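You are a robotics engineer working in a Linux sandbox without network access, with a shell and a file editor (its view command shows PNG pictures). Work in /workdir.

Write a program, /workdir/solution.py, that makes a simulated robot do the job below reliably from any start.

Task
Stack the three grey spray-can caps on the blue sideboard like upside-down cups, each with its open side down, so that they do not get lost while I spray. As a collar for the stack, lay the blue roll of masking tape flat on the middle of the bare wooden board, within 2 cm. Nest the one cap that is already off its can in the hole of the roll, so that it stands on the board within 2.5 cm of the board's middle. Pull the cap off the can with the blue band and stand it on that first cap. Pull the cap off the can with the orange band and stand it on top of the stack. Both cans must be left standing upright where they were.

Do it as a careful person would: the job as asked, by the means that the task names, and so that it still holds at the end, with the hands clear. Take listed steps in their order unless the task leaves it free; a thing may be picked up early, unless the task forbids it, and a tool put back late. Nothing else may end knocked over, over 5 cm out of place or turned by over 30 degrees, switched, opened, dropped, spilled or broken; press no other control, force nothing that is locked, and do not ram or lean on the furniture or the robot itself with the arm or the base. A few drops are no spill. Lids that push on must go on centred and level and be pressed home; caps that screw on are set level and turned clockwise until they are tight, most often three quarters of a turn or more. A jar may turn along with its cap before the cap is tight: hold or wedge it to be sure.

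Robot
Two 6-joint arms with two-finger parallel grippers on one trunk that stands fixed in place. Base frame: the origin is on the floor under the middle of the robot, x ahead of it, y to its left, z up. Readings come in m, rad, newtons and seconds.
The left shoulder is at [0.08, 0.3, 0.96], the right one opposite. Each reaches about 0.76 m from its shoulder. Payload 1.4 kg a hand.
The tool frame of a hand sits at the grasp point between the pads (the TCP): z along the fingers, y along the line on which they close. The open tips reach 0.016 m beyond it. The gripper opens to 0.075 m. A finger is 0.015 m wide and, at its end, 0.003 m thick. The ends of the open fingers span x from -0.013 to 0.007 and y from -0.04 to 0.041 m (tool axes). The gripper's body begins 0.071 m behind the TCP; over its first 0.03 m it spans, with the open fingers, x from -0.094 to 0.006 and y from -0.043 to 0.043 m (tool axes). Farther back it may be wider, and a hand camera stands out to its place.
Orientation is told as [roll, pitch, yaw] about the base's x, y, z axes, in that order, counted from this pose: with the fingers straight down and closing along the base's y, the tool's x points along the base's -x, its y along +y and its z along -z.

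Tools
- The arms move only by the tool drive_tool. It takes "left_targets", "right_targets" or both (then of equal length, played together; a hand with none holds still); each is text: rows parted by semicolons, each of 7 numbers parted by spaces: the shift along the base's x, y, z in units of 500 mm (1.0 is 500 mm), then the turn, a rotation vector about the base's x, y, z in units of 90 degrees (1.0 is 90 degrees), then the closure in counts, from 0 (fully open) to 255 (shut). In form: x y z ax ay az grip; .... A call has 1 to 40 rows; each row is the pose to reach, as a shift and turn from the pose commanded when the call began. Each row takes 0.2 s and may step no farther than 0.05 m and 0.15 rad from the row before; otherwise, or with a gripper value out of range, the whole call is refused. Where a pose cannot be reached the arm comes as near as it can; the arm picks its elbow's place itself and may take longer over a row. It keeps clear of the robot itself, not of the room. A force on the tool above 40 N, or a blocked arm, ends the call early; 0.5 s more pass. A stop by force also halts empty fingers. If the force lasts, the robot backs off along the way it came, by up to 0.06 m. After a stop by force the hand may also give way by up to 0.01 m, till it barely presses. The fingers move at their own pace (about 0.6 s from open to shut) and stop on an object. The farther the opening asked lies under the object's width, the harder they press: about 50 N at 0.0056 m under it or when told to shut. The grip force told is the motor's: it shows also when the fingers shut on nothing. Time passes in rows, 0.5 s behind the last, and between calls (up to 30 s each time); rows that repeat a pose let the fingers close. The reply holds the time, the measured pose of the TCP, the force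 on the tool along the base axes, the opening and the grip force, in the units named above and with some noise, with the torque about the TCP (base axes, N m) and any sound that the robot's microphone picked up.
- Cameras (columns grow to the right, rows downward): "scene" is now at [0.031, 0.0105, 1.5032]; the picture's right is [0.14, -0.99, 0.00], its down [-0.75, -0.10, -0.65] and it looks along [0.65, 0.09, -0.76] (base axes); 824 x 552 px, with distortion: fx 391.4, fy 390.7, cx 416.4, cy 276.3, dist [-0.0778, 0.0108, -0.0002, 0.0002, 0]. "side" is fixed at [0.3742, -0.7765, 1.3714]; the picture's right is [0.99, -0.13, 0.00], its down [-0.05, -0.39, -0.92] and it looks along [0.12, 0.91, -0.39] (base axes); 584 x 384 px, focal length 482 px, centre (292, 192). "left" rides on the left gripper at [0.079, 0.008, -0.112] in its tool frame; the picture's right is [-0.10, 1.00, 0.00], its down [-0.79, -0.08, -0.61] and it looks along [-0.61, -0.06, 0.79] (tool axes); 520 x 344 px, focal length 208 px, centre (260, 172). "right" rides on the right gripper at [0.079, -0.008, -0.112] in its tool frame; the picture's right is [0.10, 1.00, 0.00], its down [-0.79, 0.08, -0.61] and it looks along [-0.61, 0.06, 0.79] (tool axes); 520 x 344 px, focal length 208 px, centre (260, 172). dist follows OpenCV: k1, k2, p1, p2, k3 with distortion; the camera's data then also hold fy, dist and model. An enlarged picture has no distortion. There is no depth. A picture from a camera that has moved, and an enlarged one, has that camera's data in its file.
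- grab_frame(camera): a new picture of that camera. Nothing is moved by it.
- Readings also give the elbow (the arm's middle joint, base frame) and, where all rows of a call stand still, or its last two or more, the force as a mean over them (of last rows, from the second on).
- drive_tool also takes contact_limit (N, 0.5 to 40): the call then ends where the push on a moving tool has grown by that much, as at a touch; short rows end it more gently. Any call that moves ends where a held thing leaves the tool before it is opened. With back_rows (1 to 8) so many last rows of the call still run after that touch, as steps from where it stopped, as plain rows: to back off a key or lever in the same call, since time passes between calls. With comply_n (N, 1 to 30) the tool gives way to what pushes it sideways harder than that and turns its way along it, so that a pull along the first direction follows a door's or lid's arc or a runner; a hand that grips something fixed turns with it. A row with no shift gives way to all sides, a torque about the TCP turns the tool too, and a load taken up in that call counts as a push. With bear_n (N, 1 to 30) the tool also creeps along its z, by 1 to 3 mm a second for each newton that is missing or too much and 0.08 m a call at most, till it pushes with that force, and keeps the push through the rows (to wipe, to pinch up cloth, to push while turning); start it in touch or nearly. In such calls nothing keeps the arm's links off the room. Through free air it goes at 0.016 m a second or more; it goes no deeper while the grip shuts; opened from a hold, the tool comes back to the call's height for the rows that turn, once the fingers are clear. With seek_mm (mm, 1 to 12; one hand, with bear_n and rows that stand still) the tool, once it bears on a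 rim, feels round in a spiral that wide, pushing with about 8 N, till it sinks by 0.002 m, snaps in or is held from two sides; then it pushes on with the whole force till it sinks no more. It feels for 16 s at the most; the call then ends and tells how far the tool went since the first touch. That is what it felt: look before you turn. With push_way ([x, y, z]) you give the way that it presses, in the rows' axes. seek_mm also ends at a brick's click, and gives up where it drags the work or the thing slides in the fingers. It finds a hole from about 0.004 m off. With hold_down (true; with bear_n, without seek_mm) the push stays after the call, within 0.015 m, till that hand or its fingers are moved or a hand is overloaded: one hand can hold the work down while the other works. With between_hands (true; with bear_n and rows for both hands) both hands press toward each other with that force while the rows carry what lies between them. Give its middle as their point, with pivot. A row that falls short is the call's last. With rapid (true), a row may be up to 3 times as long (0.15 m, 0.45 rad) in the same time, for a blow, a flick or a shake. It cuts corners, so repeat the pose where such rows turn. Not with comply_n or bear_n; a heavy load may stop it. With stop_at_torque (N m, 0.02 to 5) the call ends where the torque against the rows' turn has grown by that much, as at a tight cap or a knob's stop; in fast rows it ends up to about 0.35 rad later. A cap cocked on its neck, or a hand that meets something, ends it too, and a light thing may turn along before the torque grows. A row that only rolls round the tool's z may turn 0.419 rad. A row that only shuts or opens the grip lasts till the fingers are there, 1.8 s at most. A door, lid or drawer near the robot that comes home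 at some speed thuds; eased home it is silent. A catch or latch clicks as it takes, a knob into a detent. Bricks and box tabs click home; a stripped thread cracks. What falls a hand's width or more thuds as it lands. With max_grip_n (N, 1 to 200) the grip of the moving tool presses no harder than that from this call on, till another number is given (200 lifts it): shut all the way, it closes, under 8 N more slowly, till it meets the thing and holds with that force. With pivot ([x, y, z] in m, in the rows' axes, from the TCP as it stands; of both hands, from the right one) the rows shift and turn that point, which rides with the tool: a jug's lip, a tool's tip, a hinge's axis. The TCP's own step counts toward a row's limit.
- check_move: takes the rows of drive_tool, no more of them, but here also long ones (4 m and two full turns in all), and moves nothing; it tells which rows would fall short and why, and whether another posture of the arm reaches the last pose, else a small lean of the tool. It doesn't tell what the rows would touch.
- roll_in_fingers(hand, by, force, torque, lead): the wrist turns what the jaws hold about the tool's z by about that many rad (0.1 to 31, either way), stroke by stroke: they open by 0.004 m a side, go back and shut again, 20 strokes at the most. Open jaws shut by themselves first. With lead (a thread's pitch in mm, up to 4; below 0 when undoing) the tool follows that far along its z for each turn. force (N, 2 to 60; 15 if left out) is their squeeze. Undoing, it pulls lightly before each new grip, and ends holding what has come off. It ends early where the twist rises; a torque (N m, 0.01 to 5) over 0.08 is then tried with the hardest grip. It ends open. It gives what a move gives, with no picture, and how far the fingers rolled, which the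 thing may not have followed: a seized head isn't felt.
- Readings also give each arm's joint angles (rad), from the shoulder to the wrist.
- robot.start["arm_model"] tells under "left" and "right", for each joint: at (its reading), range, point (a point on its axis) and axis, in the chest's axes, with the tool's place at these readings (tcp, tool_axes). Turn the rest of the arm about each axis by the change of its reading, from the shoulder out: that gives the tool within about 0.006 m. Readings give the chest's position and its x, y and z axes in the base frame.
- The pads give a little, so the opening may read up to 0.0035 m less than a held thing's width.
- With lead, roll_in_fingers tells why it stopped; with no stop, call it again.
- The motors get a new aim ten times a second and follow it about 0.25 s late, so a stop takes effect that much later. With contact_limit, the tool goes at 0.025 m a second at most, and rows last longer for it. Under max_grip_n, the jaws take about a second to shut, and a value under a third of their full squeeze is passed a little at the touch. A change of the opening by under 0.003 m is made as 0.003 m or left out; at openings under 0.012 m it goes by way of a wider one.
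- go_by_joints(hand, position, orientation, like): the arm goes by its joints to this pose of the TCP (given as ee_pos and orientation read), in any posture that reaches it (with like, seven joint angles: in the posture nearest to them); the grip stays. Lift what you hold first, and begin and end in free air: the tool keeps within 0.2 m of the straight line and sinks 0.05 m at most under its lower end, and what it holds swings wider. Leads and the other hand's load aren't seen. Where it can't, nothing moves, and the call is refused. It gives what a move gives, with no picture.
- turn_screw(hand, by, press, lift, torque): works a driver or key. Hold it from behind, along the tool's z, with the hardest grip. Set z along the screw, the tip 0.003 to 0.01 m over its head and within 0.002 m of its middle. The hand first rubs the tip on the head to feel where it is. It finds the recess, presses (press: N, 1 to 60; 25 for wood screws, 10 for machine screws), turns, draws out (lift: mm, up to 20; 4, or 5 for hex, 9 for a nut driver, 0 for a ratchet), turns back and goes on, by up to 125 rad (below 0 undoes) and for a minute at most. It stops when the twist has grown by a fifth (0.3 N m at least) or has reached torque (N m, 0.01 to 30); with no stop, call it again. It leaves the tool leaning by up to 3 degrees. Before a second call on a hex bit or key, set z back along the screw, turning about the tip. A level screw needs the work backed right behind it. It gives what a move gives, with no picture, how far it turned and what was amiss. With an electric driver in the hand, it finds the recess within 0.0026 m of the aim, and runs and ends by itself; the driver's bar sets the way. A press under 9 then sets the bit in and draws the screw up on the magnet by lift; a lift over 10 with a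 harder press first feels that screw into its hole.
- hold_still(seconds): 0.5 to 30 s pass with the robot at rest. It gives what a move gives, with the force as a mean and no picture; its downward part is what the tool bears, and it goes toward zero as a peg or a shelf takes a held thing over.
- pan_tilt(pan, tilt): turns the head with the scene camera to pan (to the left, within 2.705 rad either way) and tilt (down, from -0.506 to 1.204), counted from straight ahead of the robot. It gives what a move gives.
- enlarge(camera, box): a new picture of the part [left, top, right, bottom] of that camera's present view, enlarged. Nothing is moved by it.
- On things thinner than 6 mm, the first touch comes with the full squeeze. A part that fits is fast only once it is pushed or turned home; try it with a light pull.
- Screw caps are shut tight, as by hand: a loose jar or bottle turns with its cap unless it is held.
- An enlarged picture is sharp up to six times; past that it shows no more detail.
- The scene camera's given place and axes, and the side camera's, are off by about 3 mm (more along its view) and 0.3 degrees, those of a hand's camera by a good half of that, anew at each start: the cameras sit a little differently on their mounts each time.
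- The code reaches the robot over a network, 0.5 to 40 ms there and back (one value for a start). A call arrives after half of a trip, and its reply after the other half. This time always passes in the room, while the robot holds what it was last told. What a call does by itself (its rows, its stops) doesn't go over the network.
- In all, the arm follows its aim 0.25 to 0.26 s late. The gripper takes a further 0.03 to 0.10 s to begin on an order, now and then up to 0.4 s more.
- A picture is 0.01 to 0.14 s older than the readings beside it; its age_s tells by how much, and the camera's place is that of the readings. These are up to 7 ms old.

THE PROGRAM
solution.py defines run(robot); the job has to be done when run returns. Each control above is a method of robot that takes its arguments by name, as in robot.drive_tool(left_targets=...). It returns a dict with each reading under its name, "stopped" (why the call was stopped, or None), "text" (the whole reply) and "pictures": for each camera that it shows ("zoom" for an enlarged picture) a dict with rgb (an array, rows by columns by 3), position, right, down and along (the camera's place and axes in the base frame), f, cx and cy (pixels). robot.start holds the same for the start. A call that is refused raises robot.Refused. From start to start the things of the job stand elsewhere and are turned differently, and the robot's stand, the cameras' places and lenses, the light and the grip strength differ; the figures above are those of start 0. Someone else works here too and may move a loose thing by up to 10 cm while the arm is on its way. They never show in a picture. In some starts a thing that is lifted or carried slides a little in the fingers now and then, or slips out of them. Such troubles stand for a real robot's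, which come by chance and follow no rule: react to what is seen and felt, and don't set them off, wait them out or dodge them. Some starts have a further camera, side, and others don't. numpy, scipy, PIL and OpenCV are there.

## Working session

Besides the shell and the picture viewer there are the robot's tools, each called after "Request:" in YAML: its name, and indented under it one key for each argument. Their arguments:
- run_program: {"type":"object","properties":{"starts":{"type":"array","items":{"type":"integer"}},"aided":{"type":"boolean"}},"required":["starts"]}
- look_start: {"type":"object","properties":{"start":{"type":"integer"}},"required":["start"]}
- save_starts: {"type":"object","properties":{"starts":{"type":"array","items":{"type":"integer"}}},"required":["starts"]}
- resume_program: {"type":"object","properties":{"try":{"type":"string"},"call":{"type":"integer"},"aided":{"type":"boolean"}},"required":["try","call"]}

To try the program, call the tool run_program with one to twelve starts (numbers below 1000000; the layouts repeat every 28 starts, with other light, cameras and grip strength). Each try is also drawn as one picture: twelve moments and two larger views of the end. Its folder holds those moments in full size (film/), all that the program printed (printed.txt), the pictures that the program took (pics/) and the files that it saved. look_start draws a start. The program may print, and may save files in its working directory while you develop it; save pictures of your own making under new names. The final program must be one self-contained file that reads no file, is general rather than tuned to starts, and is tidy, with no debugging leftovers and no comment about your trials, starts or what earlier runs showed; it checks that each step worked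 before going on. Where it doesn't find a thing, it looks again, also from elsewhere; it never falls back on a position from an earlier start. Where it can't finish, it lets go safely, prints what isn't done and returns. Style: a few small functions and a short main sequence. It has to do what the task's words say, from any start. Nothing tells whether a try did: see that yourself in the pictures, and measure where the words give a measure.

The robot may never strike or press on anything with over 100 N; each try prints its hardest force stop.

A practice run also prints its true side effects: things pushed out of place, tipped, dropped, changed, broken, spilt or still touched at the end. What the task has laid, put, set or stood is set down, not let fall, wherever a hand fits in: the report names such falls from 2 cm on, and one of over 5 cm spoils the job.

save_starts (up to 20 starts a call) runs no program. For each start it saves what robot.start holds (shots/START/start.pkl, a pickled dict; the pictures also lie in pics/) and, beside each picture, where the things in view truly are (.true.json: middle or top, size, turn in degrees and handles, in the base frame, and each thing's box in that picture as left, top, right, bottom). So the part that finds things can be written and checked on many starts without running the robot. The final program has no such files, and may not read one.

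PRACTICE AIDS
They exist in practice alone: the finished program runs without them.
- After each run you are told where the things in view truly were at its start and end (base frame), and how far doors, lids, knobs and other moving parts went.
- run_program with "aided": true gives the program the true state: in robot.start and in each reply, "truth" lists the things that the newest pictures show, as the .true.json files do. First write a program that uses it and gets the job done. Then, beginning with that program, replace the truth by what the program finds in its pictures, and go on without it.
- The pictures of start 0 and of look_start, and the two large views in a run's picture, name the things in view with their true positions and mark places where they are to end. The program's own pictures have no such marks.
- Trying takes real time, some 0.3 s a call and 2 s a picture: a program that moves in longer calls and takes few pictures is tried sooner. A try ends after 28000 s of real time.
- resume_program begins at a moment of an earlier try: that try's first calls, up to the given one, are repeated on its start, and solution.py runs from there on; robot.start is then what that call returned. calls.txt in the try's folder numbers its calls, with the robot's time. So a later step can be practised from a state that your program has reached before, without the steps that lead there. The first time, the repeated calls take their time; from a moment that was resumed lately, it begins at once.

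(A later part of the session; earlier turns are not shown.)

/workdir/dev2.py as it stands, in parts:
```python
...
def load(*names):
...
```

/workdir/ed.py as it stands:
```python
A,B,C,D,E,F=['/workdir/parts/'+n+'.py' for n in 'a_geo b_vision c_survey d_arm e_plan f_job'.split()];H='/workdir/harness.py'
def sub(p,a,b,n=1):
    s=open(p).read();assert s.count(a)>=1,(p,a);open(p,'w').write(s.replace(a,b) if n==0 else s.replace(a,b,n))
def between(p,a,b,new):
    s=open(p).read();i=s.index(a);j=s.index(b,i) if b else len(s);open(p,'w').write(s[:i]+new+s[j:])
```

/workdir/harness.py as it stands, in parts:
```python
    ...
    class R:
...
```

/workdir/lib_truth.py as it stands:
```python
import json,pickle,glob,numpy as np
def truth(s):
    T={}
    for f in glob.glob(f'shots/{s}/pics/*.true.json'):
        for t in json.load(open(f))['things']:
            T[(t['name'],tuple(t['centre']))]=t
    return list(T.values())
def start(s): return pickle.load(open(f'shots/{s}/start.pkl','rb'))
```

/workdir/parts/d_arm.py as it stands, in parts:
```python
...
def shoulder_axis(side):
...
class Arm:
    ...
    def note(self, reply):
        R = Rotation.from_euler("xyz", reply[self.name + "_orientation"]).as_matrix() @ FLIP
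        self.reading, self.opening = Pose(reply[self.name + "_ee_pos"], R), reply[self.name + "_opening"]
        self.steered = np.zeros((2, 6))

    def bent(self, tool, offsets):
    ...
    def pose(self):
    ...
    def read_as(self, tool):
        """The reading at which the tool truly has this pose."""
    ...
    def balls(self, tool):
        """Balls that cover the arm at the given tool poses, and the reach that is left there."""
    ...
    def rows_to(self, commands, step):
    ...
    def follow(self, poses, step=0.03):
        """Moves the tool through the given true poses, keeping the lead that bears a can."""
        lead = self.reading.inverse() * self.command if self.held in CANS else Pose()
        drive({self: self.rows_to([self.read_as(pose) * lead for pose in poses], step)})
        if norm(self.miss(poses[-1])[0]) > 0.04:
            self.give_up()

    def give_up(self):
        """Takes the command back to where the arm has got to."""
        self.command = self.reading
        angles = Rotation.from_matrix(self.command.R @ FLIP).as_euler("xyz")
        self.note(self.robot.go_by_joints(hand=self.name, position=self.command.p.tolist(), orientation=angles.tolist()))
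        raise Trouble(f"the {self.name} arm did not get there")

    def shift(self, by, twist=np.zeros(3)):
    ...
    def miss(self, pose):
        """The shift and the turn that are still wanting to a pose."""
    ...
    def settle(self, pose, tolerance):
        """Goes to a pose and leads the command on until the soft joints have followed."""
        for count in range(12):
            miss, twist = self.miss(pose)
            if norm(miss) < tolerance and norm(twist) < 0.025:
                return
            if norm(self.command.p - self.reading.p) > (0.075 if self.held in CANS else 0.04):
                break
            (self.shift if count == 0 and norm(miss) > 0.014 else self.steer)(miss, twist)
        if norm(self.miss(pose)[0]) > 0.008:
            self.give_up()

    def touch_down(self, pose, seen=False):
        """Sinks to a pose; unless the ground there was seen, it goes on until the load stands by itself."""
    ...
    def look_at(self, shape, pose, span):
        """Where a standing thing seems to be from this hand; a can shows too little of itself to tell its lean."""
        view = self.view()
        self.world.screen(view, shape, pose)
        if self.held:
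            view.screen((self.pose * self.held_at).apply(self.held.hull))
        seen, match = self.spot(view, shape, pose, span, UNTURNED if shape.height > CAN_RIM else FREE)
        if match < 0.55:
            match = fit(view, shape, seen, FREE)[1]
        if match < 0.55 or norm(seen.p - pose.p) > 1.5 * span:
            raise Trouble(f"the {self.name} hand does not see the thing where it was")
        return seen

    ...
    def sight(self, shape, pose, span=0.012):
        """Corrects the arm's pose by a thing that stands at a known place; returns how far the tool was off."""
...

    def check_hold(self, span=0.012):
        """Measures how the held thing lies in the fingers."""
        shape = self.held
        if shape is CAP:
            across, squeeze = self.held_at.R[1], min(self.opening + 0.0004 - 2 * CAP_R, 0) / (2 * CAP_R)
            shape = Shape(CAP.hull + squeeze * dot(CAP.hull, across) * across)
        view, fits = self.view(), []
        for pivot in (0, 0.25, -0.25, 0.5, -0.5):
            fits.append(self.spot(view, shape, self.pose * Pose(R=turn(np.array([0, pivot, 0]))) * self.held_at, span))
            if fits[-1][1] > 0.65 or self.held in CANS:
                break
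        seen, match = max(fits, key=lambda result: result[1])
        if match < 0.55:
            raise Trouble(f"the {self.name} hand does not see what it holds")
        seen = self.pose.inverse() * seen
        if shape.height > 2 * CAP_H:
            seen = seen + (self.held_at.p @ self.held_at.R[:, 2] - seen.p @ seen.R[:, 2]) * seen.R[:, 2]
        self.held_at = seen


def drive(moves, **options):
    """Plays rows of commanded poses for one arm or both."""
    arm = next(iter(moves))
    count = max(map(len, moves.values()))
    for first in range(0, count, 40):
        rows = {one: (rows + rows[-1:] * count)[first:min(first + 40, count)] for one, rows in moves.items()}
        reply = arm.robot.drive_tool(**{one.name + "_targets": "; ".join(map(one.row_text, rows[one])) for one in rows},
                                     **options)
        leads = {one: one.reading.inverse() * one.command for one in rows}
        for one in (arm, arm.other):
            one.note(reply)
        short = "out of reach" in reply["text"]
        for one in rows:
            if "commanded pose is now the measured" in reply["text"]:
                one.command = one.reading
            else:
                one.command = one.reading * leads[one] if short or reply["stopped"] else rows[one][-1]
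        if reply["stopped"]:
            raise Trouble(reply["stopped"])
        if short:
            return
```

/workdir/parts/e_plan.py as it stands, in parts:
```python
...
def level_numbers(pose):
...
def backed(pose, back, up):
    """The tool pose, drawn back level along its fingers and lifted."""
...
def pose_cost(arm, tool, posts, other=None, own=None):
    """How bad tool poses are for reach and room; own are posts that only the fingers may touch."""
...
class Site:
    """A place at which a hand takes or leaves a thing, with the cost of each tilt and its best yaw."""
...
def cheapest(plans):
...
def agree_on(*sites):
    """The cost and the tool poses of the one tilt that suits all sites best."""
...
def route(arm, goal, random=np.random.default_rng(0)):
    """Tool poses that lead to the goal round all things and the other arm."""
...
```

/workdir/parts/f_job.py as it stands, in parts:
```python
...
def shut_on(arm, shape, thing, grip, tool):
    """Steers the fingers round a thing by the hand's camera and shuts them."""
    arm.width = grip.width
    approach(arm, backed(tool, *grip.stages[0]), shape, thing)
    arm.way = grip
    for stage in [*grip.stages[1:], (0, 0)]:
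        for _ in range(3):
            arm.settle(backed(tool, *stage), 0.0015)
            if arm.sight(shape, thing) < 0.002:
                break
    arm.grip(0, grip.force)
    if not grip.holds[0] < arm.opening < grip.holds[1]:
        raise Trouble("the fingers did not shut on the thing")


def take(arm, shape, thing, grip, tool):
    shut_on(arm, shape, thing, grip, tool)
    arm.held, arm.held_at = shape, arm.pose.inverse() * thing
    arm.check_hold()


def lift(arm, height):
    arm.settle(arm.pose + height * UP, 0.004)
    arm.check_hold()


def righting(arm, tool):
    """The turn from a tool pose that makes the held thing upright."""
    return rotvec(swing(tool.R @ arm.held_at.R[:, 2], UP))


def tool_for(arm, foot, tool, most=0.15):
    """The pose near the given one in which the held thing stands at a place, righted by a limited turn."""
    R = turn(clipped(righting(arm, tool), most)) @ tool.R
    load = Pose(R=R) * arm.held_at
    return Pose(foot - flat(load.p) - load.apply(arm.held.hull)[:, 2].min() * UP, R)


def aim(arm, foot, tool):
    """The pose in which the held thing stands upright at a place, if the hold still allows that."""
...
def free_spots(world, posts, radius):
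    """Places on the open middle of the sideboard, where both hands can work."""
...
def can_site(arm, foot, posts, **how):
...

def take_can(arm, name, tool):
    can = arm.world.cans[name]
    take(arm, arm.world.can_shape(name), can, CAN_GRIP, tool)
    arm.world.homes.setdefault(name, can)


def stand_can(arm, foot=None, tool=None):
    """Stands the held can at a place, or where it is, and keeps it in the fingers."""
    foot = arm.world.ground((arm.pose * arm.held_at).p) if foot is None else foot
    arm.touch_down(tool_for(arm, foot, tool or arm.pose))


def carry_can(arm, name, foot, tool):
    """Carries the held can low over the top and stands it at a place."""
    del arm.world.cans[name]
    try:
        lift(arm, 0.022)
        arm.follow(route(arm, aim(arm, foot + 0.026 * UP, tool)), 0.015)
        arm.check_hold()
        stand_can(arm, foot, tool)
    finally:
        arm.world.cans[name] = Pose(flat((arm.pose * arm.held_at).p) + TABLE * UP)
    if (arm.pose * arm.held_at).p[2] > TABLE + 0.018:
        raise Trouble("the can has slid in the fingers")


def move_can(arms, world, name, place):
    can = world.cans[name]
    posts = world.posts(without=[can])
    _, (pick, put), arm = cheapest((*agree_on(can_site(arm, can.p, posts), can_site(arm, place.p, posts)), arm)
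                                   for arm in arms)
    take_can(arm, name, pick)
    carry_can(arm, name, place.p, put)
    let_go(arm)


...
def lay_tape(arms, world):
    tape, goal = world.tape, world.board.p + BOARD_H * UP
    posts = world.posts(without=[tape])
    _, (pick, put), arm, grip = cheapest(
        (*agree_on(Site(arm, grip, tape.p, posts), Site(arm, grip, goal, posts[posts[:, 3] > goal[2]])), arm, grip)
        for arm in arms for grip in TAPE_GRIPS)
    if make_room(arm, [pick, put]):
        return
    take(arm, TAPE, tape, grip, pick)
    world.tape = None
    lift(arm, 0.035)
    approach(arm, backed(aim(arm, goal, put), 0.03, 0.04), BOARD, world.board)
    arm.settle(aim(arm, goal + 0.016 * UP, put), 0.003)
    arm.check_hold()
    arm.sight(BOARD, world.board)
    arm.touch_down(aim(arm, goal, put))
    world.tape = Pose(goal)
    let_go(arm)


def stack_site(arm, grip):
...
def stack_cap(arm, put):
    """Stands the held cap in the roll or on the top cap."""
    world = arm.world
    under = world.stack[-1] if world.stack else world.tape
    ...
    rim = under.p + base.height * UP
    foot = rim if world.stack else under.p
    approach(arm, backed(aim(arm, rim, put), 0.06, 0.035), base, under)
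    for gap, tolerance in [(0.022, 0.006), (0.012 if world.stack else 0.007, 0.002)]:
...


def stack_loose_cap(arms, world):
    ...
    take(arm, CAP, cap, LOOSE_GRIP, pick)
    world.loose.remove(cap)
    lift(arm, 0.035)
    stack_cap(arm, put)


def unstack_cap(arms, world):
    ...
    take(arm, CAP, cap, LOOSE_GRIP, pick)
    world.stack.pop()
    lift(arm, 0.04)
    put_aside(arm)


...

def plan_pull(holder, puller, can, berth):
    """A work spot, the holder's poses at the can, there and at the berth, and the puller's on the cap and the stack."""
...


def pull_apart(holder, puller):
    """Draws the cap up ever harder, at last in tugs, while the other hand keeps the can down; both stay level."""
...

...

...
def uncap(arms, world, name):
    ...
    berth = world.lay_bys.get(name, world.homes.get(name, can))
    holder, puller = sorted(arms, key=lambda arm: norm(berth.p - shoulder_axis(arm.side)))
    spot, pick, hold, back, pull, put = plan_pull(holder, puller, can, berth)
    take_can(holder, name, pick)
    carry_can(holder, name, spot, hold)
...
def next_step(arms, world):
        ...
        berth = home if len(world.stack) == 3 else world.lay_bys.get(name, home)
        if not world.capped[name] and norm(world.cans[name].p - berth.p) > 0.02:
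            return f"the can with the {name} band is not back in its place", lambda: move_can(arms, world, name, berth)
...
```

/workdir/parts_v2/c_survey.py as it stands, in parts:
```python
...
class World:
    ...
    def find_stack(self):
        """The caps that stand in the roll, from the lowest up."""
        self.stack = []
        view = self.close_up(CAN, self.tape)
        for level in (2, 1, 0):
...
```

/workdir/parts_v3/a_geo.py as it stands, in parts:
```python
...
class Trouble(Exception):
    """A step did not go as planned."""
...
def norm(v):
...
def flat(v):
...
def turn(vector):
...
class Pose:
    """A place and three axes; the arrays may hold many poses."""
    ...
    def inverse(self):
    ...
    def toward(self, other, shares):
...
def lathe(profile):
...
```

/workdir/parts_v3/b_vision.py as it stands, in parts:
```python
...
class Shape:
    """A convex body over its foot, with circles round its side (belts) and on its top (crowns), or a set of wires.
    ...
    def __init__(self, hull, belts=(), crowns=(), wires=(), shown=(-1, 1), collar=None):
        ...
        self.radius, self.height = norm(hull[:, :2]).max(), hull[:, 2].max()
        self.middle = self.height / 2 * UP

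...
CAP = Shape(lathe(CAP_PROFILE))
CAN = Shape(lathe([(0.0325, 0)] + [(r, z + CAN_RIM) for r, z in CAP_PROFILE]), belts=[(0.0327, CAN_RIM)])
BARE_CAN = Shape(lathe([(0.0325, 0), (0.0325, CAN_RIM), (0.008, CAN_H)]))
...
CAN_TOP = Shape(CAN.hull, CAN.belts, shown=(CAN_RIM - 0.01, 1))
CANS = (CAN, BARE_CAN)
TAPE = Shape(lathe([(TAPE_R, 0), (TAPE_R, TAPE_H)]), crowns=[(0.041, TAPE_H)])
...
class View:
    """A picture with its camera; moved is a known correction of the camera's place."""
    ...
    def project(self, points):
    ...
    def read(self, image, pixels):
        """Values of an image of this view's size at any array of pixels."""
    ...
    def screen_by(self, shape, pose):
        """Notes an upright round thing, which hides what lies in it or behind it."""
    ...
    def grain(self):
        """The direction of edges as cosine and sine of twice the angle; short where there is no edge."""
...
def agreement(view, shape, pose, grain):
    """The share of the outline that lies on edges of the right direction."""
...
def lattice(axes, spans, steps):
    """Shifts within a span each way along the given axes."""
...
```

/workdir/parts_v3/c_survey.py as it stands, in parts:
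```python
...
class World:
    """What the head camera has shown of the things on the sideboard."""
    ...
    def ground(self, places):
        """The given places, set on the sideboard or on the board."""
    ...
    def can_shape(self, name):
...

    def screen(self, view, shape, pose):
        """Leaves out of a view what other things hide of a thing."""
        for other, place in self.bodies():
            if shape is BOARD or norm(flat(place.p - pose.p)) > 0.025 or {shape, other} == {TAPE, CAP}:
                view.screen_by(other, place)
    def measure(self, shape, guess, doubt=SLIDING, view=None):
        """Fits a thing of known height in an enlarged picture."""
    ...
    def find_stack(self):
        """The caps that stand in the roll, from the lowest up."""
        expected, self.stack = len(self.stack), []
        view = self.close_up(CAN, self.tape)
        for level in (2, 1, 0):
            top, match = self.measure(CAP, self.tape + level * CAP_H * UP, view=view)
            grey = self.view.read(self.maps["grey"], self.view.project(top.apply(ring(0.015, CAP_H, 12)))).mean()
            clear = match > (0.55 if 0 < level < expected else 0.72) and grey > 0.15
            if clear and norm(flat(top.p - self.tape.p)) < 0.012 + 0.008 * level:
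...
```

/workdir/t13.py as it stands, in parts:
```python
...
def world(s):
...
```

```bash
cd /workdir && ls runs/029_start16/pics | wc -l; ls runs/029_start16/pics | tail -30 | tr '\n' ' '; grep -nE "SURVEY|TRUTH" runs/029_start16/log.txt | cut -c1-420 | tail -4; grep -c . runs/029_start16/calls.txt; sed -n 5,14p runs/029_start16/calls.txt | cut -c1-150; cat dev2.py; ls runs | cut -c1-3 | uniq -c | tr '\n' ' '
```

```text
444
599_zoom.json 599_zoom.png 600_zoom.json 600_zoom.png 601_zoom.json 601_zoom.png 602_zoom.json 602_zoom.png 603_zoom.json 603_zoom.png 605_scene.json 605_scene.png 606_zoom.json 606_zoom.png 607_zoom.json 607_zoom.png 608_zoom.json 608_zoom.png 609_zoom.json 609_zoom.png 610_zoom.json 610_zoom.png 611_zoom.json 611_zoom.png 612_zoom.json 612_zoom.png 613_zoom.json 613_zoom.png 614_zoom.json 614_zoom.png 748:#561 644s SURVEY board [ 0.6346 -0.0145] tape [ 0.639  -0.0125  0.818 ] stack [] loose [] {'orange': (array([ 0.4028, -0.1671]), False), 'blue': (array([0.3998, 0.3046]), False)}
749:#561 644s TRUTH [('maskin', [0.644, -0.021, 0.83], 0), ('bare s', [0.639, -0.023, 0.809], 0), ('lid', [0.644, -0.019, 0.844], 0), ('spray ', [0.394, 0.294, 0.889], 0), ('lid', [0.644, -0.02, 0.895], 0), ('spray ', [0.394, -0.171, 0.889], 0), ('lid', [0.648, -0.022, 0.947], 0)]
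770:#572 651s SURVEY board [ 0.6346 -0.0161] tape [ 0.6387 -0.0139  0.818 ] stack [] loose [] {'orange': (array([ 0.4029, -0.1673]), False), 'blue': (array([0.401 , 0.3047]), False)}
771:#572 651s TRUTH [('maskin', [0.644, -0.021, 0.83], 0), ('bare s', [0.639, -0.023, 0.809], 0), ('lid', [0.644, -0.019, 0.844], 0), ('spray ', [0.394, 0.294, 0.889], 0), ('lid', [0.644, -0.02, 0.895], 0), ('spray ', [0.394, -0.171, 0.889], 0), ('lid', [0.648, -0.022, 0.947], 0)]
572
5 6.1 s grab_frame
6 7.6 s enlarge
7 9.8 s enlarge
8 10.2 s enlarge
9 11.2 s enlarge
10 11.8 s enlarge
11 12.4 s enlarge
12 19.9 s drive_tool
13 19.9 s grab_frame
14 24.1 s drive_tool
import pickle,sys,time
import numpy as np
np.set_printoptions(precision=4,suppress=True,linewidth=200)
def load(*names):
    g={}
    for n in names: exec(compile(open(f'/workdir/parts/{n}.py').read(),n,'exec'),g)
    return g
def overlay(g,view,items,sc=1.5):
    import cv2
    im=cv2.resize(view.rgb[:,:,::-1].copy(),None,fx=sc,fy=sc,interpolation=cv2.INTER_CUBIC)
    for shape,pose,col in items:
        pts,n=g['outline'](view,shape,pose,5)
        if not len(pts): continue
        for u in view.project(pose.apply(pts)): cv2.circle(im,(int((u[0]*sc-.5)*16),int((u[1]*sc-.5)*16)),14,col,-1,cv2.LINE_AA,4)
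    return im
      1 003       1 004       1 005       3 006       1 007       1 008       1 009       1 010       1 011       1 012       1 013       4 014       1 015       1 016       3 017       3 018       1 019       4 020       1 021       4 022       3 023       6 024      10 025       1 026       1 027       1 028       6 029       1 030       2 031       1 032 
```

```bash
cd /workdir && cat > t25.py <<'EOF'
"""stack level test on logged surveys"""
from dev2 import *
globals().update(load('a_geo','b_vision','c_survey'))
import glob,re,json,cv2,os,ast
def V(f):
    d=json.load(open(f[:-3]+'json'));d['rgb']=cv2.imread(f)[:,:,::-1].copy();return View({'pictures':{'x':d}})
TOP=Shape(CAP.hull,shown=(0.012,1));SIDE=Shape(CAP.hull,shown=(0.012,CAP_H-0.004))
rows=[]
for run in sorted(sum((glob.glob('runs/%s_*'%p) for p in sys.argv[1:]),[])):
    L=open(run+'/log.txt').read().split('\n');cnt={}
    for i,l in enumerate(L):
        if 'SURVEY' in l and 'TRUTH' in L[i+1]:
            n=int(l.split()[0][1:]);T=ast.literal_eval(L[i+1].split('TRUTH ')[1])
            tape=np.array([float(x) for x in re.search(r'tape \[([^\]]*)\]',l).group(1).split()])
            tt=[t for t in T if t[0]=='maskin']
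            if not tt or tape[2]<.81: continue
            lv=sum(t[0]=='lid' and norm(np.array(t[1][:2])-tt[0][1][:2])<.03 for t in T)
            cnt[lv]=cnt.get(lv,0)+1
            if cnt[lv]>1: continue
            best=None
            for f in glob.glob(run+'/pics/*_zoom.png'):
                k=int(os.path.basename(f).split('_')[0])
                if n<600 and -12<k-n<60:
                    v=V(f);p=v.project((tape+CAN.middle)[None])[0];e=norm(p-v.size/2)+abs(k-n)*.1
                    if best is None or e<best[0]:best=e,f,v
            if best is None or best[0]>60: continue
            w=World(None);w.tape=Pose(tape);out='%s #%d n=%d'%(run[5:],n,lv)
            for level in range(3):
                out+=' |'
                for sh in (CAP,TOP):
                    v=best[2];g=Pose(tape+level*CAP_H*UP);v.screens=[];v.screen_by(TAPE,w.tape)
                    p,q=fit(v,sh,g,SLIDING,lattice(ALONG_TOP,[0.026,0.02],[0.001,0.001]))
                    out+=' %.2f(%2d)'%(q,norm(flat(p.p-tape))*1e3)
                    if sh is CAP: out+=' s%.2f'%agreement(v,SIDE,p,v.grain())
            print(out,flush=True)
EOF
python3 t25.py 024 025 029 2>&1 | tail -70
```

```text
024_start0 #88 n=0 | 0.59(19) s0.00 0.59(19) | 0.22(28) s0.08 0.14( 8) | 0.08(19) s0.00 0.00( 4)
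024_start0 #159 n=1 | 0.99( 3) s0.00 0.99( 3) | 0.30(27) s0.20 0.11(20) | 0.09(16) s0.05 0.02(13)
024_start0 #295 n=2 | 0.35( 2) s0.00 0.35( 2) | 0.80( 5) s0.74 0.96( 5) | 0.25( 5) s0.00 0.16(23)
024_start0 #506 n=3 | 0.35( 2) s0.00 0.35( 2) | 0.57( 6) s0.85 0.49( 8) | 0.93(10) s0.83 0.80( 7)
024_start3 #91 n=0 | 0.57(14) s0.00 0.57(14) | 0.23(26) s0.03 0.14(19) | 0.08( 9) s0.00 0.02(22)
024_start3 #163 n=1 | 0.97( 1) s0.00 0.97( 1) | 0.34(27) s0.28 0.16(11) | 0.06(15) s0.00 0.00(13)
024_start3 #298 n=2 | 0.39( 2) s0.00 0.39( 2) | 0.84( 4) s0.95 0.97( 4) | 0.27( 5) s0.00 0.09(24)
024_start3 #451 n=3 | 0.44( 5) s0.00 0.44( 5) | 0.66( 3) s0.90 0.53( 1) | 0.93(10) s0.91 0.91( 8)
024_start4 #76 n=0 | 0.53(15) s0.00 0.53(15) | 0.23(28) s0.07 0.26(14) | 0.07(19) s0.00 0.00( 6)
024_start4 #143 n=1 | 0.97( 3) s0.00 0.97( 3) | 0.42(21) s0.23 0.30(20) | 0.07(19) s0.00 0.00( 6)
024_start4 #276 n=2 | 0.45( 4) s0.00 0.45( 4) | 0.85( 6) s0.90 0.97( 7) | 0.28( 5) s0.00 0.10(24)
024_start4 #441 n=3 | 0.45( 3) s0.00 0.45( 3) | 0.61( 7) s0.88 0.48( 8) | 0.98( 9) s0.98 1.00(11)
024_start5 #319 n=0 | 0.49(17) s0.00 0.49(17) | 0.21(30) s0.00 0.04(24) | 0.11( 1) s0.00 0.01( 6)
024_start6 #74 n=0 | 0.54(16) s0.00 0.54(16) | 0.11(27) s0.10 0.10(26) | 0.08(12) s0.00 0.01( 6)
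024_start6 #141 n=1 | 0.97( 4) s0.00 0.97( 4) | 0.33(28) s0.22 0.13(27) | 0.08(16) s0.00 0.00( 3)
024_start6 #335 n=2 | 0.47( 4) s0.00 0.47( 4) | 0.80( 4) s0.95 0.99( 4) | 0.28( 4) s0.00 0.07(24)
024_start6 #537 n=3 | 0.45( 2) s0.00 0.45( 2) | 0.62( 3) s0.85 0.51( 6) | 0.86( 6) s0.61 0.80( 4)
024_start7 #83 n=0 | 0.60(18) s0.00 0.60(18) | 0.25(26) s0.02 0.18(26) | 0.09(22) s0.00 0.00( 1)
024_start7 #146 n=1 | 0.97( 2) s0.00 0.97( 2) | 0.45(26) s0.27 0.24(26) | 0.09(22) s0.00 0.01( 6)
024_start7 #262 n=2 | 0.42( 4) s0.00 0.42( 4) | 0.88( 5) s0.93 0.96( 5) | 0.27( 5) s0.00 0.08(20)
024_start7 #431 n=3 | 0.46( 4) s0.00 0.46( 4) | 0.60( 5) s0.90 0.51( 3) | 0.97( 7) s0.95 0.99( 7)
025_start10 #90 n=0 | 0.54(16) s0.00 0.54(16) | 0.17(29) s0.03 0.03(13) | 0.08(12) s0.00 0.03( 8)
025_start10 #163 n=1 | 0.96( 2) s0.00 0.96( 2) | 0.31(25) s0.18 0.10(22) | 0.08(19) s0.02 0.01( 1)
025_start10 #367 n=2 | 0.40( 4) s0.00 0.40( 4) | 0.84( 5) s0.95 0.99( 6) | 0.24( 4) s0.00 0.07(22)
025_start11 #83 n=0 | 0.53(14) s0.00 0.53(14) | 0.28(27) s0.05 0.14(27) | 0.10(22) s0.02 0.02(18)
025_start11 #176 n=1 | 0.96( 3) s0.00 0.96( 3) | 0.33(22) s0.15 0.23(28) | 0.10(21) s0.00 0.02( 9)
025_start11 #340 n=2 | 0.39( 5) s0.00 0.39( 5) | 0.82( 2) s0.97 0.98( 2) | 0.27( 1) s0.00 0.08(27)
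025_start11 #495 n=3 | 0.45( 4) s0.00 0.45( 4) | 0.60( 2) s0.88 0.57( 4) | 0.87( 7) s0.65 0.85( 5)
025_start12 #80 n=0 | 0.53(17) s0.00 0.53(17) | 0.25(30) s0.19 0.14(28) | 0.14(14) s0.05 0.11( 5)
025_start12 #156 n=1 | 0.95( 3) s0.00 0.95( 3) | 0.41(31) s0.38 0.17(28) | 0.15(22) s0.07 0.13(21)
025_start12 #320 n=2 | 0.36( 6) s0.00 0.36( 6) | 0.73( 2) s0.73 0.88( 3) | 0.25( 2) s0.05 0.14(17)
025_start12 #575 n=3 | 0.38( 4) s0.00 0.38( 4) | 0.54( 4) s0.58 0.47( 7) | 0.63( 8) s0.49 0.71( 5)
025_start13 #96 n=0 | 0.54(17) s0.00 0.54(17) | 0.17(28) s0.05 0.10(24) | 0.11(19) s0.00 0.11(12)
025_start13 #174 n=1 | 0.97( 2) s0.00 0.97( 2) | 0.32( 2) s0.05 0.08(26) | 0.13(20) s0.10 0.09(27)
025_start13 #345 n=2 | 0.47( 4) s0.00 0.47( 4) | 0.87( 4) s0.95 0.99( 5) | 0.27( 6) s0.00 0.16(25)
025_start13 #544 n=3 | 0.46( 4) s0.00 0.46( 4) | 0.58( 5) s0.90 0.53(12) | 0.94(10) s0.81 0.97(11)
025_start14 #78 n=0 | 0.53(15) s0.00 0.53(15) | 0.18(29) s0.07 0.16(13) | 0.08(13) s0.00 0.03(17)
025_start14 #169 n=1 | 0.97( 2) s0.00 0.97( 2) | 0.34(27) s0.24 0.16(11) | 0.07( 9) s0.00 0.01(12)
025_start15 #80 n=0 | 0.56(17) s0.00 0.56(17) | 0.18(30) s0.02 0.05(31) | 0.09( 8) s0.02 0.04(13)
025_start15 #152 n=1 | 0.99( 4) s0.00 0.99( 4) | 0.36(30) s0.29 0.12(28) | 0.11(12) s0.00 0.02( 5)
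025_start16 #79 n=0 | 0.55(14) s0.00 0.55(14) | 0.22(28) s0.15 0.00(20) | 0.09( 8) s0.00 0.00( 2)
025_start16 #137 n=1 | 0.95( 1) s0.00 0.95( 1) | 0.39(27) s0.30 0.12(26) | 0.09(10) s0.00 0.00( 1)
025_start16 #311 n=2 | 0.33( 2) s0.00 0.33( 2) | 0.61( 6) s0.47 0.74( 4) | 0.25( 6) s0.00 0.08(25)
025_start17 #91 n=0 | 0.57(19) s0.00 0.57(19) | 0.21(27) s0.12 0.23(14) | 0.10(22) s0.00 0.05(17)
025_start17 #159 n=1 | 0.95( 3) s0.00 0.95( 3) | 0.34(17) s0.25 0.25(17) | 0.10(24) s0.00 0.04(26)
025_start17 #316 n=2 | 0.38( 1) s0.00 0.38( 1) | 0.75( 7) s0.90 0.96( 6) | 0.27( 3) s0.00 0.10(25)
025_start17 #458 n=3 | 0.41( 2) s0.00 0.41( 2) | 0.50( 8) s0.72 0.44(10) | 0.94(11) s0.98 0.88( 9)
025_start8 #74 n=0 | 0.52(20) s0.00 0.52(20) | 0.25(28) s0.05 0.07(27) | 0.13(12) s0.00 0.01( 3)
025_start8 #133 n=1 | 0.97( 3) s0.00 0.97( 3) | 0.34(22) s0.18 0.20(27) | 0.13(10) s0.00 0.00( 1)
025_start8 #321 n=2 | 0.42( 2) s0.00 0.42( 2) | 0.88( 5) s0.95 0.98( 6) | 0.30( 7) s0.00 0.10(27)
025_start8 #482 n=3 | 0.41( 0) s0.00 0.41( 0) | 0.60( 7) s0.92 0.54(11) | 0.89( 9) s0.98 1.00(11)
025_start9 #129 n=0 | 0.51(14) s0.00 0.51(14) | 0.22(27) s0.07 0.16( 6) | 0.08(19) s0.00 0.01(23)
025_start9 #180 n=1 | 0.95( 1) s0.00 0.95( 1) | 0.36(28) s0.28 0.16( 3) | 0.07(19) s0.00 0.01(26)
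029_start10 #176 n=0 | 0.60(21) s0.00 0.60(21) | 0.12(10) s0.00 0.08(15) | 0.07( 2) s0.02 0.03( 2)
029_start10 #246 n=1 | 0.97( 1) s0.00 0.97( 1) | 0.28( 3) s0.00 0.06(21) | 0.06(10) s0.00 0.01( 5)
029_start10 #450 n=2 | 0.43( 5) s0.00 0.43( 5) | 0.82( 2) s0.95 0.98( 2) | 0.28( 2) s0.00 0.08(10)
029_start14 #85 n=0 | 0.53(15) s0.00 0.53(15) | 0.21(26) s0.07 0.15(16) | 0.07( 8) s0.00 0.01(16)
029_start14 #146 n=1 | 0.97( 1) s0.00 0.97( 1) | 0.33(27) s0.20 0.19(15) | 0.07(11) s0.02 0.02(13)
029_start15 #86 n=0 | 0.57(17) s0.00 0.57(17) | 0.17(28) s0.02 0.01(19) | 0.09( 3) s0.00 0.05( 9)
029_start15 #145 n=1 | 0.97( 2) s0.00 0.97( 2) | 0.31(25) s0.20 0.02(22) | 0.11(14) s0.00 0.03( 7)
029_start15 #479 n=2 | 0.44( 2) s0.00 0.44( 2) | 0.90( 3) s0.92 0.97( 2) | 0.28( 3) s0.05 0.08(17)
029_start16 #88 n=0 | 0.55(15) s0.00 0.55(15) | 0.18(28) s0.00 0.00(24) | 0.11( 9) s0.00 0.01( 8)
029_start16 #141 n=1 | 0.93( 1) s0.00 0.93( 1) | 0.37(27) s0.23 0.11(26) | 0.11( 8) s0.00 0.00( 6)
029_start16 #330 n=2 | 0.35( 9) s0.00 0.35( 9) | 0.72( 0) s0.53 0.72( 0) | 0.25( 1) s0.00 0.06(24)
029_start16 #484 n=3 | 0.35( 8) s0.00 0.35( 8) | 0.52( 0) s0.56 0.38( 6) | 0.54( 4) s0.52 0.66( 2)
029_start5 #198 n=0 | 0.51(18) s0.00 0.51(18) | 0.13(30) s0.00 0.00(18) | 0.06(15) s0.00 0.01( 9)
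029_start5 #282 n=1 | 0.99( 0) s0.00 0.99( 0) | 0.36(27) s0.17 0.07(26) | 0.08(10) s0.00 0.00( 2)
029_start9 #99 n=0 | 0.51(18) s0.00 0.51(18) | 0.21(26) s0.07 0.16( 9) | 0.08(20) s0.00 0.00( 5)
029_start9 #161 n=1 | 0.92( 1) s0.00 0.92( 1) | 0.35(27) s0.28 0.16(12) | 0.08(21) s0.02 0.00( 5)
029_start9 #375 n=2 | 0.46( 8) s0.00 0.46( 8) | 0.81( 0) s0.90 0.96( 1) | 0.27( 2) s0.00 0.13(26)
```

```bash
cd /workdir && cat > /tmp/e2.py <<'EOF'
import sys; sys.path.insert(0,'/workdir')
from ed import *
# shapes
sub(B,'self.middle = self.height / 2 * UP','self.middle = np.clip(shown, 0, self.height).mean() * UP')
sub(B,'''CAN = Shape(''','''CAP_TOP = Shape(CAP.hull, shown=(0.012, 1))
CAN = Shape(''')
sub(B,'''CANS = (CAN''','''BARE_TOP = Shape(lathe([(0.0325, 0), (0.0325, CAN_RIM)]), shown=(CAN_RIM - 0.05, 1))
CANS = (CAN''')
sub(C,'''        expected, self.stack = len(self.stack), []
''','''        self.stack = []
''')
sub(C,'self.measure(CAP, self.tape + level','self.measure(CAP_TOP, self.tape + level')
sub(C,'match > (0.55 if 0 < level < expected else 0.72) and','match > (0.42 if level else 0.72) and')
sub(C,'or {shape, other} == {TAPE, CAP}:','or (shape is TAPE) != (other is TAPE):')
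# arm
sub(D,'UNTURNED if shape.height > CAN_RIM else FREE','UNTURNED if shape.height > 2 * CAP_H else FREE')
sub(D,'''        self.steered = np.zeros((2, 6))
''','''        self.joints, self.steered = reply[self.name + "_joint angles"], np.zeros((2, 6))
''')
sub(D,'''        self.note(self.robot.go_by_joints(hand=self.name, position=self.command.p.tolist(), orientation=angles.tolist()))
''','''        self.note(self.robot.go_by_joints(hand=self.name, position=self.command.p.tolist(),
                                          orientation=angles.tolist(), like=list(self.joints)))
''')
between(D,'''        """Moves the tool through the given true poses''','''        if norm(self.miss(poses[-1])''','''        """Moves the tool through the given true poses; the lead that bears a can grows with the reach."""
        lead = self.reading.inverse() * self.command if self.held in CANS else Pose()
        reach = [norm(flat(pose.p - shoulder_axis(self.side))) for pose in [self.pose, *poses]]
        leads = Pose().toward(lead, np.divide(reach[1:], reach[0]))
        drive({self: self.rows_to([self.read_as(pose) * lead for pose, lead in zip(poses, leads)], step)})
''')
sub(D,'''> (0.075 if self.held in CANS else 0.04):''','''> 0.04:''')
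between(D,'''        """Measures how the held thing lies''','''

def drive''','''        """Measures how the held cap or roll lies in the fingers."""
        shape = self.held
        if shape is CAP:
            across, squeeze = self.held_at.R[1], min(self.opening + 0.0004 - 2 * CAP_R, 0) / (2 * CAP_R)
            shape = Shape(CAP.hull + squeeze * dot(CAP.hull, across) * across)
        view, fits = self.view(), []
        for pivot in (0, 0.25, -0.25, 0.5, -0.5):
            fits.append(self.spot(view, shape, self.pose * Pose(R=turn(np.array([0, pivot, 0]))) * self.held_at, 0.012))
            if fits[-1][1] > 0.65:
                break
        seen, match = max(fits, key=lambda result: result[1])
        if match < 0.55:
            raise Trouble(f"the {self.name} hand does not see what it holds")
        self.held_at = self.pose.inverse() * seen
''')
sub(D,'def check_hold(self, span=0.012)','def check_hold(self)')
# job
sub(F,'''            arm.settle(backed(tool, *stage), 0.0015)
            if arm.sight(shape, thing) < 0.002:''','''            arm.settle(backed(tool, *stage), 0.0015)
            if (grip is CAN_GRIP and not any(stage)) or arm.sight(shape, thing) < 0.002:''')
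between(F,'def take(arm','def righting','''def lift(arm, height):
    goal = arm.pose + height * UP
    for _ in range(8):
        if arm.miss(goal)[0][2] > 0.005:
            arm.shift(*arm.miss(goal))


def take(arm, shape, thing, grip, tool):
    """Picks up a cap or the roll."""
    shut_on(arm, shape, thing, grip, tool)
    arm.held, arm.held_at = shape, arm.pose.inverse() * thing
    arm.check_hold()
    arm.world.remove(thing)
    lift(arm, 0.035)
    arm.check_hold()


''')
sub(C,'''    def screen(self, view''','''    def remove(self, thing):
        """Notes that a hand has taken up the roll or a cap."""
        self.stack, self.loose = ([cap for cap in caps if cap is not thing] for caps in (self.stack, self.loose))
        self.tape = None if thing is self.tape else self.tape

    def screen(self, view''')
sub(F,'''    world.tape = None
    lift(arm, 0.035)
''','')
sub(F,'''    world.loose.remove(cap)
    lift(arm, 0.035)
''','')
sub(F,'''    world.stack.pop()
    lift(arm, 0.04)
''','')
between(F,'def take_can','def move_can','''def take_can(arm, name, tool):
    can = arm.world.cans[name]
    shut_on(arm, CAN_TOP if arm.world.capped[name] else BARE_TOP, can, CAN_GRIP, tool)
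    arm.held, arm.held_at = arm.world.can_shape(name), arm.pose.inverse() * can
    arm.world.homes.setdefault(name, can)


def stand_can(arm):
    """Stands the held can where it is."""
    arm.touch_down(tool_for(arm, arm.world.ground((arm.pose * arm.held_at).p), arm.pose, 0))


def carry_can(arm, name, foot, tool):
    """Carries the held can low over the top, stands it at a place and keeps it in the fingers."""
    def check_height(most):
        if (arm.pose * arm.held_at).p[2] > TABLE + most:
            raise Trouble("the can has slid in the fingers")

    del arm.world.cans[name]
    try:
        lift(arm, 0.022)
        check_height(0.045)
        arm.follow(route(arm, aim(arm, foot + 0.026 * UP, tool)), 0.015)
        arm.touch_down(aim(arm, foot, tool))
        check_height(0.018)
    finally:
        arm.world.cans[name] = Pose(flat((arm.pose * arm.held_at).p) + TABLE * UP)


''')
sub(F,'backed(aim(arm, rim, put), 0.06, 0.035)','backed(aim(arm, rim, put), 0.075, 0.03)')
between(F,'def plan_pull','def pull_apart','''def plan_pull(holder, can, berth):
    """The cost, the holder, a work spot, its poses at the can, spot and berth, and the puller's on the cap and stack."""
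    puller, posts = holder.other, holder.world.posts(without=[can])
    here, back = (can_site(holder, place.p, posts) for place in (can, berth))
    stack = stack_site(puller, PULL_GRIP)
    detour = 1 + min(stack_site(arm, LOOSE_GRIP).costs.min() for arm in (holder, puller))
    direct = stack.costs.min() < detour
    plans = []
    for spot, yaw in product(free_spots(holder.world, posts, CAP_R), -holder.side * np.radians([65, 80, 95])):
        cost, holding = agree_on(here, can_site(holder, spot, posts, facing=yaw, leeway=0, stages=[(0, 0.03)]), back)
        cap = Site(puller, PULL_GRIP, spot + CAN_RIM * UP, posts, other=holder.balls(holding[1])[:2],
                   facing=yaw + holder.side * np.pi, leeway=35, stages=[*PULL_GRIP.stages, (0, 0.07)])
        more, (pull, put) = agree_on(cap, stack if direct else cap)
        cost += more + 4 * abs(spot[1]) + norm(spot - can.p) + 5 * norm(berth.p - shoulder_axis(holder.side))
        plans.append((cost + (0 if direct else detour), holder, spot, *holding, pull, put if direct else None))
    return cheapest(plans)


''')
sub(F,'''    holder, puller = sorted(arms, key=lambda arm: norm(berth.p - shoulder_axis(arm.side)))
    spot, pick, hold, back, pull, put = plan_pull(holder, puller, can, berth)
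''','''    _, holder, spot, pick, hold, back, pull, put = cheapest(plan_pull(arm, can, berth) for arm in arms)
    puller = holder.other
''')
sub(F,'.p - berth.p) > 0.02:','.p - berth.p) > 0.025:')
EOF
python3 /tmp/e2.py && cat > t21.py <<'EOF'
from t13 import *
import time
for s in map(int,sys.argv[1:]) if sys.argv[1:] else range(28):
    w,arms=world(s);w.tape=Pose(w.board.p+BOARD_H*UP);w.stack=[w.tape];w.loose=[];out='%2d'%s
    for name in ('blue','orange'):
        can=w.cans[name]
        t=time.time();P=[plan_pull(a,can,can) for a in arms];c,holder,spot,pick,hold,back,pull,put=cheapest(P);puller=holder.other
        posts=w.posts(without=[can])
        out+=' | %s (%4.1f %4.1f) r%.2f spot %s y%d pull y%d t%d c%.1f %s %.0fs'%(holder.name[0],P[0][0],min(P[1][0],99),norm(flat(can.p-shoulder_axis(holder.side))),spot[:2].round(2),np.degrees(level_numbers(hold)[3]),*np.degrees(level_numbers(pull)[3:]),pose_cost(puller,pull,posts,holder.balls(hold)[:2]),'D s%d'%(puller.balls(put)[2]*1e3) if put else '-',time.time()-t)
        w.capped[name]=False;w.stack.append(w.stack[-1]+CAP_H*UP)
    print(out,flush=True)
EOF
python3 t21.py
```

```text
 0 | l ( 3.7  7.5) r0.51 spot [0.41 0.  ] y-80 pull y100 t58 c0.2 D s68 24s | r ( 4.3  4.0) r0.50 spot [0.45 0.  ] y80 pull y-85 t74 c0.5 D s52 25s
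 1 | l ( 3.7  5.0) r0.57 spot [0.47 0.  ] y-80 pull y95 t64 c0.3 D s107 20s | l ( 4.0  4.8) r0.65 spot [0.43 0.  ] y-80 pull y95 t54 c0.2 D s55 22s
 2 | l ( 3.9  4.6) r0.49 spot [0.44 0.04] y-80 pull y100 t64 c0.2 D s95 15s | l ( 3.6  4.9) r0.59 spot [0.4 0. ] y-80 pull y100 t56 c0.2 D s52 20s
 3 | r ( 3.9  3.8) r0.58 spot [0.45 0.  ] y80 pull y-95 t59 c0.3 D s52 14s | r ( 4.9  4.5) r0.46 spot [ 0.53 -0.04] y80 pull y-90 t72 c0.5 D s76 15s
 4 | l ( 3.8  3.9) r0.45 spot [0.46 0.  ] y-80 pull y95 t66 c0.4 D s47 15s | r ( 4.9  4.5) r0.53 spot [ 0.46 -0.04] y80 pull y-80 t74 c0.6 D s82 13s
 5 | l ( 6.0  7.5) r0.41 spot [0.44 0.  ] y-80 pull y80 t74 c0.5 D s27 17s | l ( 4.8  7.3) r0.66 spot [0.44 0.  ] y-80 pull y85 t74 c0.4 D s30 24s
 6 | r ( 4.2  3.9) r0.60 spot [0.42 0.  ] y80 pull y-100 t64 c0.2 D s39 20s | r ( 5.2  4.2) r0.45 spot [0.5 0. ] y80 pull y-95 t72 c0.6 D s50 18s
 7 | r ( 8.4  4.0) r0.68 spot [0.4 0. ] y80 pull y-100 t54 c0.2 D s89 19s | r ( 3.9  3.4) r0.49 spot [0.4 0. ] y80 pull y-100 t54 c0.2 D s71 24s
 8 | r ( 6.5  3.7) r0.62 spot [0.41 0.  ] y80 pull y-100 t62 c0.2 D s63 22s | r ( 5.6  3.8) r0.43 spot [0.45 0.  ] y80 pull y-95 t62 c0.3 D s49 20s
 9 | l ( 4.0  4.5) r0.48 spot [0.44 0.04] y-80 pull y100 t62 c0.2 D s100 14s | l ( 3.9  4.1) r0.66 spot [0.44 0.  ] y-80 pull y95 t58 c0.2 D s71 14s
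10 | l ( 4.4  4.9) r0.38 spot [0.49 0.  ] y-80 pull y90 t66 c0.4 D s41 21s | l ( 4.4  5.4) r0.60 spot [ 0.41 -0.12] y-95 pull y70 t74 c0.5 D s53 22s
11 | r ( 5.9  3.9) r0.65 spot [0.41 0.  ] y80 pull y-100 t62 c0.2 D s64 23s | r ( 4.5  3.7) r0.50 spot [0.45 0.  ] y80 pull y-95 t62 c0.3 D s50 21s
12 | l ( 3.7  5.2) r0.61 spot [0.46 0.  ] y-80 pull y95 t59 c0.2 D s84 19s | r (101.9  5.1) r0.49 spot [0.46 0.  ] y80 pull y-95 t59 c0.2 - 15s
13 | l ( 4.3  5.3) r0.43 spot [0.46 0.  ] y-80 pull y80 t68 c0.5 D s47 18s | l ( 4.4  4.9) r0.67 spot [0.46 0.  ] y-80 pull y85 t72 c0.4 D s51 21s
14 | l ( 5.8 47.7) r0.45 spot [0.45 0.08] y-80 pull y75 t70 c1.0 D s36 10s | r ( 4.3  3.5) r0.49 spot [0.45 0.  ] y80 pull y-95 t58 c0.3 D s52 20s
Still running in the background as job /tmp/bash_jobs.1000/301ac66f51f3 (pid 6463).
```

```bash
cd /workdir && kill -- -$(cat /tmp/bash_jobs.1000/301ac66f51f3/pid); cat > /tmp/e3.py <<'EOF'
import sys; sys.path.insert(0,'/workdir')
from ed import *
between(F,'def plan_pull','def pull_apart','''def plan_pull(holder, can, berth):
    """The cost, the holder, a work spot, its poses at the can, spot and berth, and the puller's on the cap and stack."""
    puller, posts = holder.other, holder.world.posts(without=[can])
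    here, back = (can_site(holder, place.p, posts) for place in (can, berth))
    stack = stack_site(puller, PULL_GRIP)
    detour = 1 + min(stack_site(arm, LOOSE_GRIP).costs.min() for arm in (holder, puller))
    direct = stack.costs.min() < detour
    extra = (0 if direct else detour) + 7 * norm(berth.p - shoulder_axis(holder.side))
    least = (here.costs + back.costs).min() + (stack.costs.min() if direct else 0)
    spots, best = free_spots(holder.world, posts, CAP_R), (np.inf,)
    remote = extra + 4 * abs(spots[:, 1]) + norm(spots - can.p)
    for i, yaw in product(remote.argsort(), -holder.side * np.radians([80, 65, 95])):
        cost, holding = agree_on(here, can_site(holder, spots[i], posts, facing=yaw, leeway=0, stages=[(0, 0.03)]), back)
        if remote[i] + max(cost, least) + 0.3 < best[0]:
            cap = Site(puller, PULL_GRIP, spots[i] + CAN_RIM * UP, posts, other=holder.balls(holding[1])[:2],
                       facing=yaw + holder.side * np.pi, leeway=35, stages=[*PULL_GRIP.stages, (0, 0.07)])
            more, (pull, put) = agree_on(cap, stack if direct else cap)
            best = cheapest([best, (remote[i] + cost + more, holder, spots[i], *holding, pull, put if direct else None)])
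    return best


''')
EOF
python3 /tmp/e3.py; ps aux --sort=-%cpu | head -4 | cut -c1-150; timeout 500 python3 t21.py 0 1 5 8 12 15 16 17 18 19 20 21 22 23 24 25 26 27
```

```text
USER       PID %CPU %MEM    VSZ   RSS TTY      STAT START   TIME COMMAND
agent     6468 97.4  0.0      0     0 ?        Z    15:24   9:54 [python3.13] <defunct>
agent     6491 25.0  0.1   7112  4220 ?        R    15:34   0:00 ps aux --sort=-%cpu
 0 | l ( 4.8  9.0) r0.51 spot [0.41 0.  ] y-80 pull y100 t58 c0.2 D s68 3s | r ( 5.7  5.1) r0.50 spot [0.45 0.  ] y80 pull y-85 t74 c0.5 D s52 6s
 1 | l ( 4.9  6.3) r0.57 spot [0.47 0.  ] y-80 pull y95 t64 c0.3 D s107 9s | l ( 5.3  5.6) r0.65 spot [0.43 0.  ] y-80 pull y95 t54 c0.2 D s55 6s
 5 | l ( 6.9  8.9) r0.41 spot [0.44 0.  ] y-80 pull y80 t74 c0.5 D s27 7s | l ( 6.1  8.3) r0.66 spot [0.44 0.  ] y-80 pull y85 t74 c0.4 D s30 9s
 8 | r ( 7.3  5.0) r0.62 spot [0.41 0.  ] y80 pull y-100 t62 c0.2 D s63 6s | r ( 7.0  4.7) r0.43 spot [0.45 0.  ] y80 pull y-95 t62 c0.3 D s49 6s
12 | l ( 5.0  6.6) r0.61 spot [0.46 0.  ] y-80 pull y95 t59 c0.2 D s84 4s | r (103.5  6.2) r0.49 spot [0.46 0.  ] y80 pull y-95 t59 c0.2 - 3s
15 | r ( 6.1  5.3) r0.64 spot [0.46 0.  ] y80 pull y-95 t62 c0.2 D s50 5s | r ( 7.6  5.5) r0.58 spot [0.54 0.  ] y80 pull y-90 t74 c0.7 D s74 10s
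16 | r ( 9.1  6.0) r0.68 spot [0.4  0.12] y95 pull y-84 t59 c0.2 D s50 4s | l ( 4.7  6.9) r0.57 spot [0.4 0. ] y-80 pull y100 t59 c0.2 D s55 3s
17 | l ( 4.8  5.0) r0.41 spot [0.44 0.  ] y-80 pull y95 t62 c0.3 D s52 3s | r ( 6.5  5.3) r0.46 spot [ 0.48 -0.04] y80 pull y-100 t72 c0.5 D s76 8s
18 | l ( 5.0  5.6) r0.43 spot [0.49 0.  ] y-80 pull y85 t72 c0.5 D s51 7s | l ( 5.5  6.0) r0.62 spot [0.42 0.  ] y-80 pull y85 t76 c0.4 D s53 8s
19 | l ( 5.4 10.3) r0.57 spot [0.49 0.  ] y-80 pull y85 t70 c0.5 D s39 7s | r ( 5.3  5.2) r0.37 spot [0.41 0.  ] y80 pull y-100 t64 c0.3 D s47 8s
20 | r (11.6  5.0) r0.62 spot [0.4 0. ] y80 pull y-100 t58 c0.2 D s54 2s | r ( 5.8  4.5) r0.48 spot [0.4 0. ] y80 pull y-100 t62 c0.2 D s53 4s
21 | l ( 6.2  7.2) r0.49 spot [0.45 0.12] y-65 pull y100 t70 c0.5 D s41 6s | r ( 5.1  4.4) r0.43 spot [0.41 0.  ] y80 pull y-100 t58 c0.2 D s56 6s
22 | l ( 4.7  5.3) r0.43 spot [0.41 0.04] y-80 pull y100 t56 c0.2 D s93 6s | l ( 6.2  6.3) r0.65 spot [ 0.41 -0.2 ] y-95 pull y74 t54 c0.4 D s68 4s
23 | l ( 4.8  5.6) r0.49 spot [0.41 0.  ] y-80 pull y95 t66 c0.3 D s46 4s | r ( 5.8  4.6) r0.48 spot [0.41 0.  ] y80 pull y-100 t64 c0.3 D s51 5s
24 | l ( 5.3  7.1) r0.42 spot [0.54 0.  ] y-80 pull y85 t70 c0.5 D s48 10s | l ( 5.5  6.3) r0.63 spot [0.46 0.  ] y-80 pull y85 t72 c0.4 D s52 10s
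25 | l ( 4.9  5.6) r0.49 spot [0.46 0.  ] y-80 pull y90 t62 c0.4 D s48 3s | r ( 5.7  4.8) r0.48 spot [0.46 0.  ] y80 pull y-90 t68 c0.4 D s50 4s
26 | l ( 4.6  5.9) r0.40 spot [0.42 0.  ] y-80 pull y100 t62 c0.2 D s103 4s | l ( 6.3  6.7) r0.72 spot [ 0.42 -0.16] y-95 pull y80 t54 c0.3 D s57 6s
27 | r ( 6.5  6.3) r0.72 spot [0.46 0.04] y80 pull y-90 t54 c0.3 D s81 5s | r ( 6.5  4.8) r0.52 spot [0.46 0.  ] y80 pull y-95 t59 c0.3 D s90 5s
```

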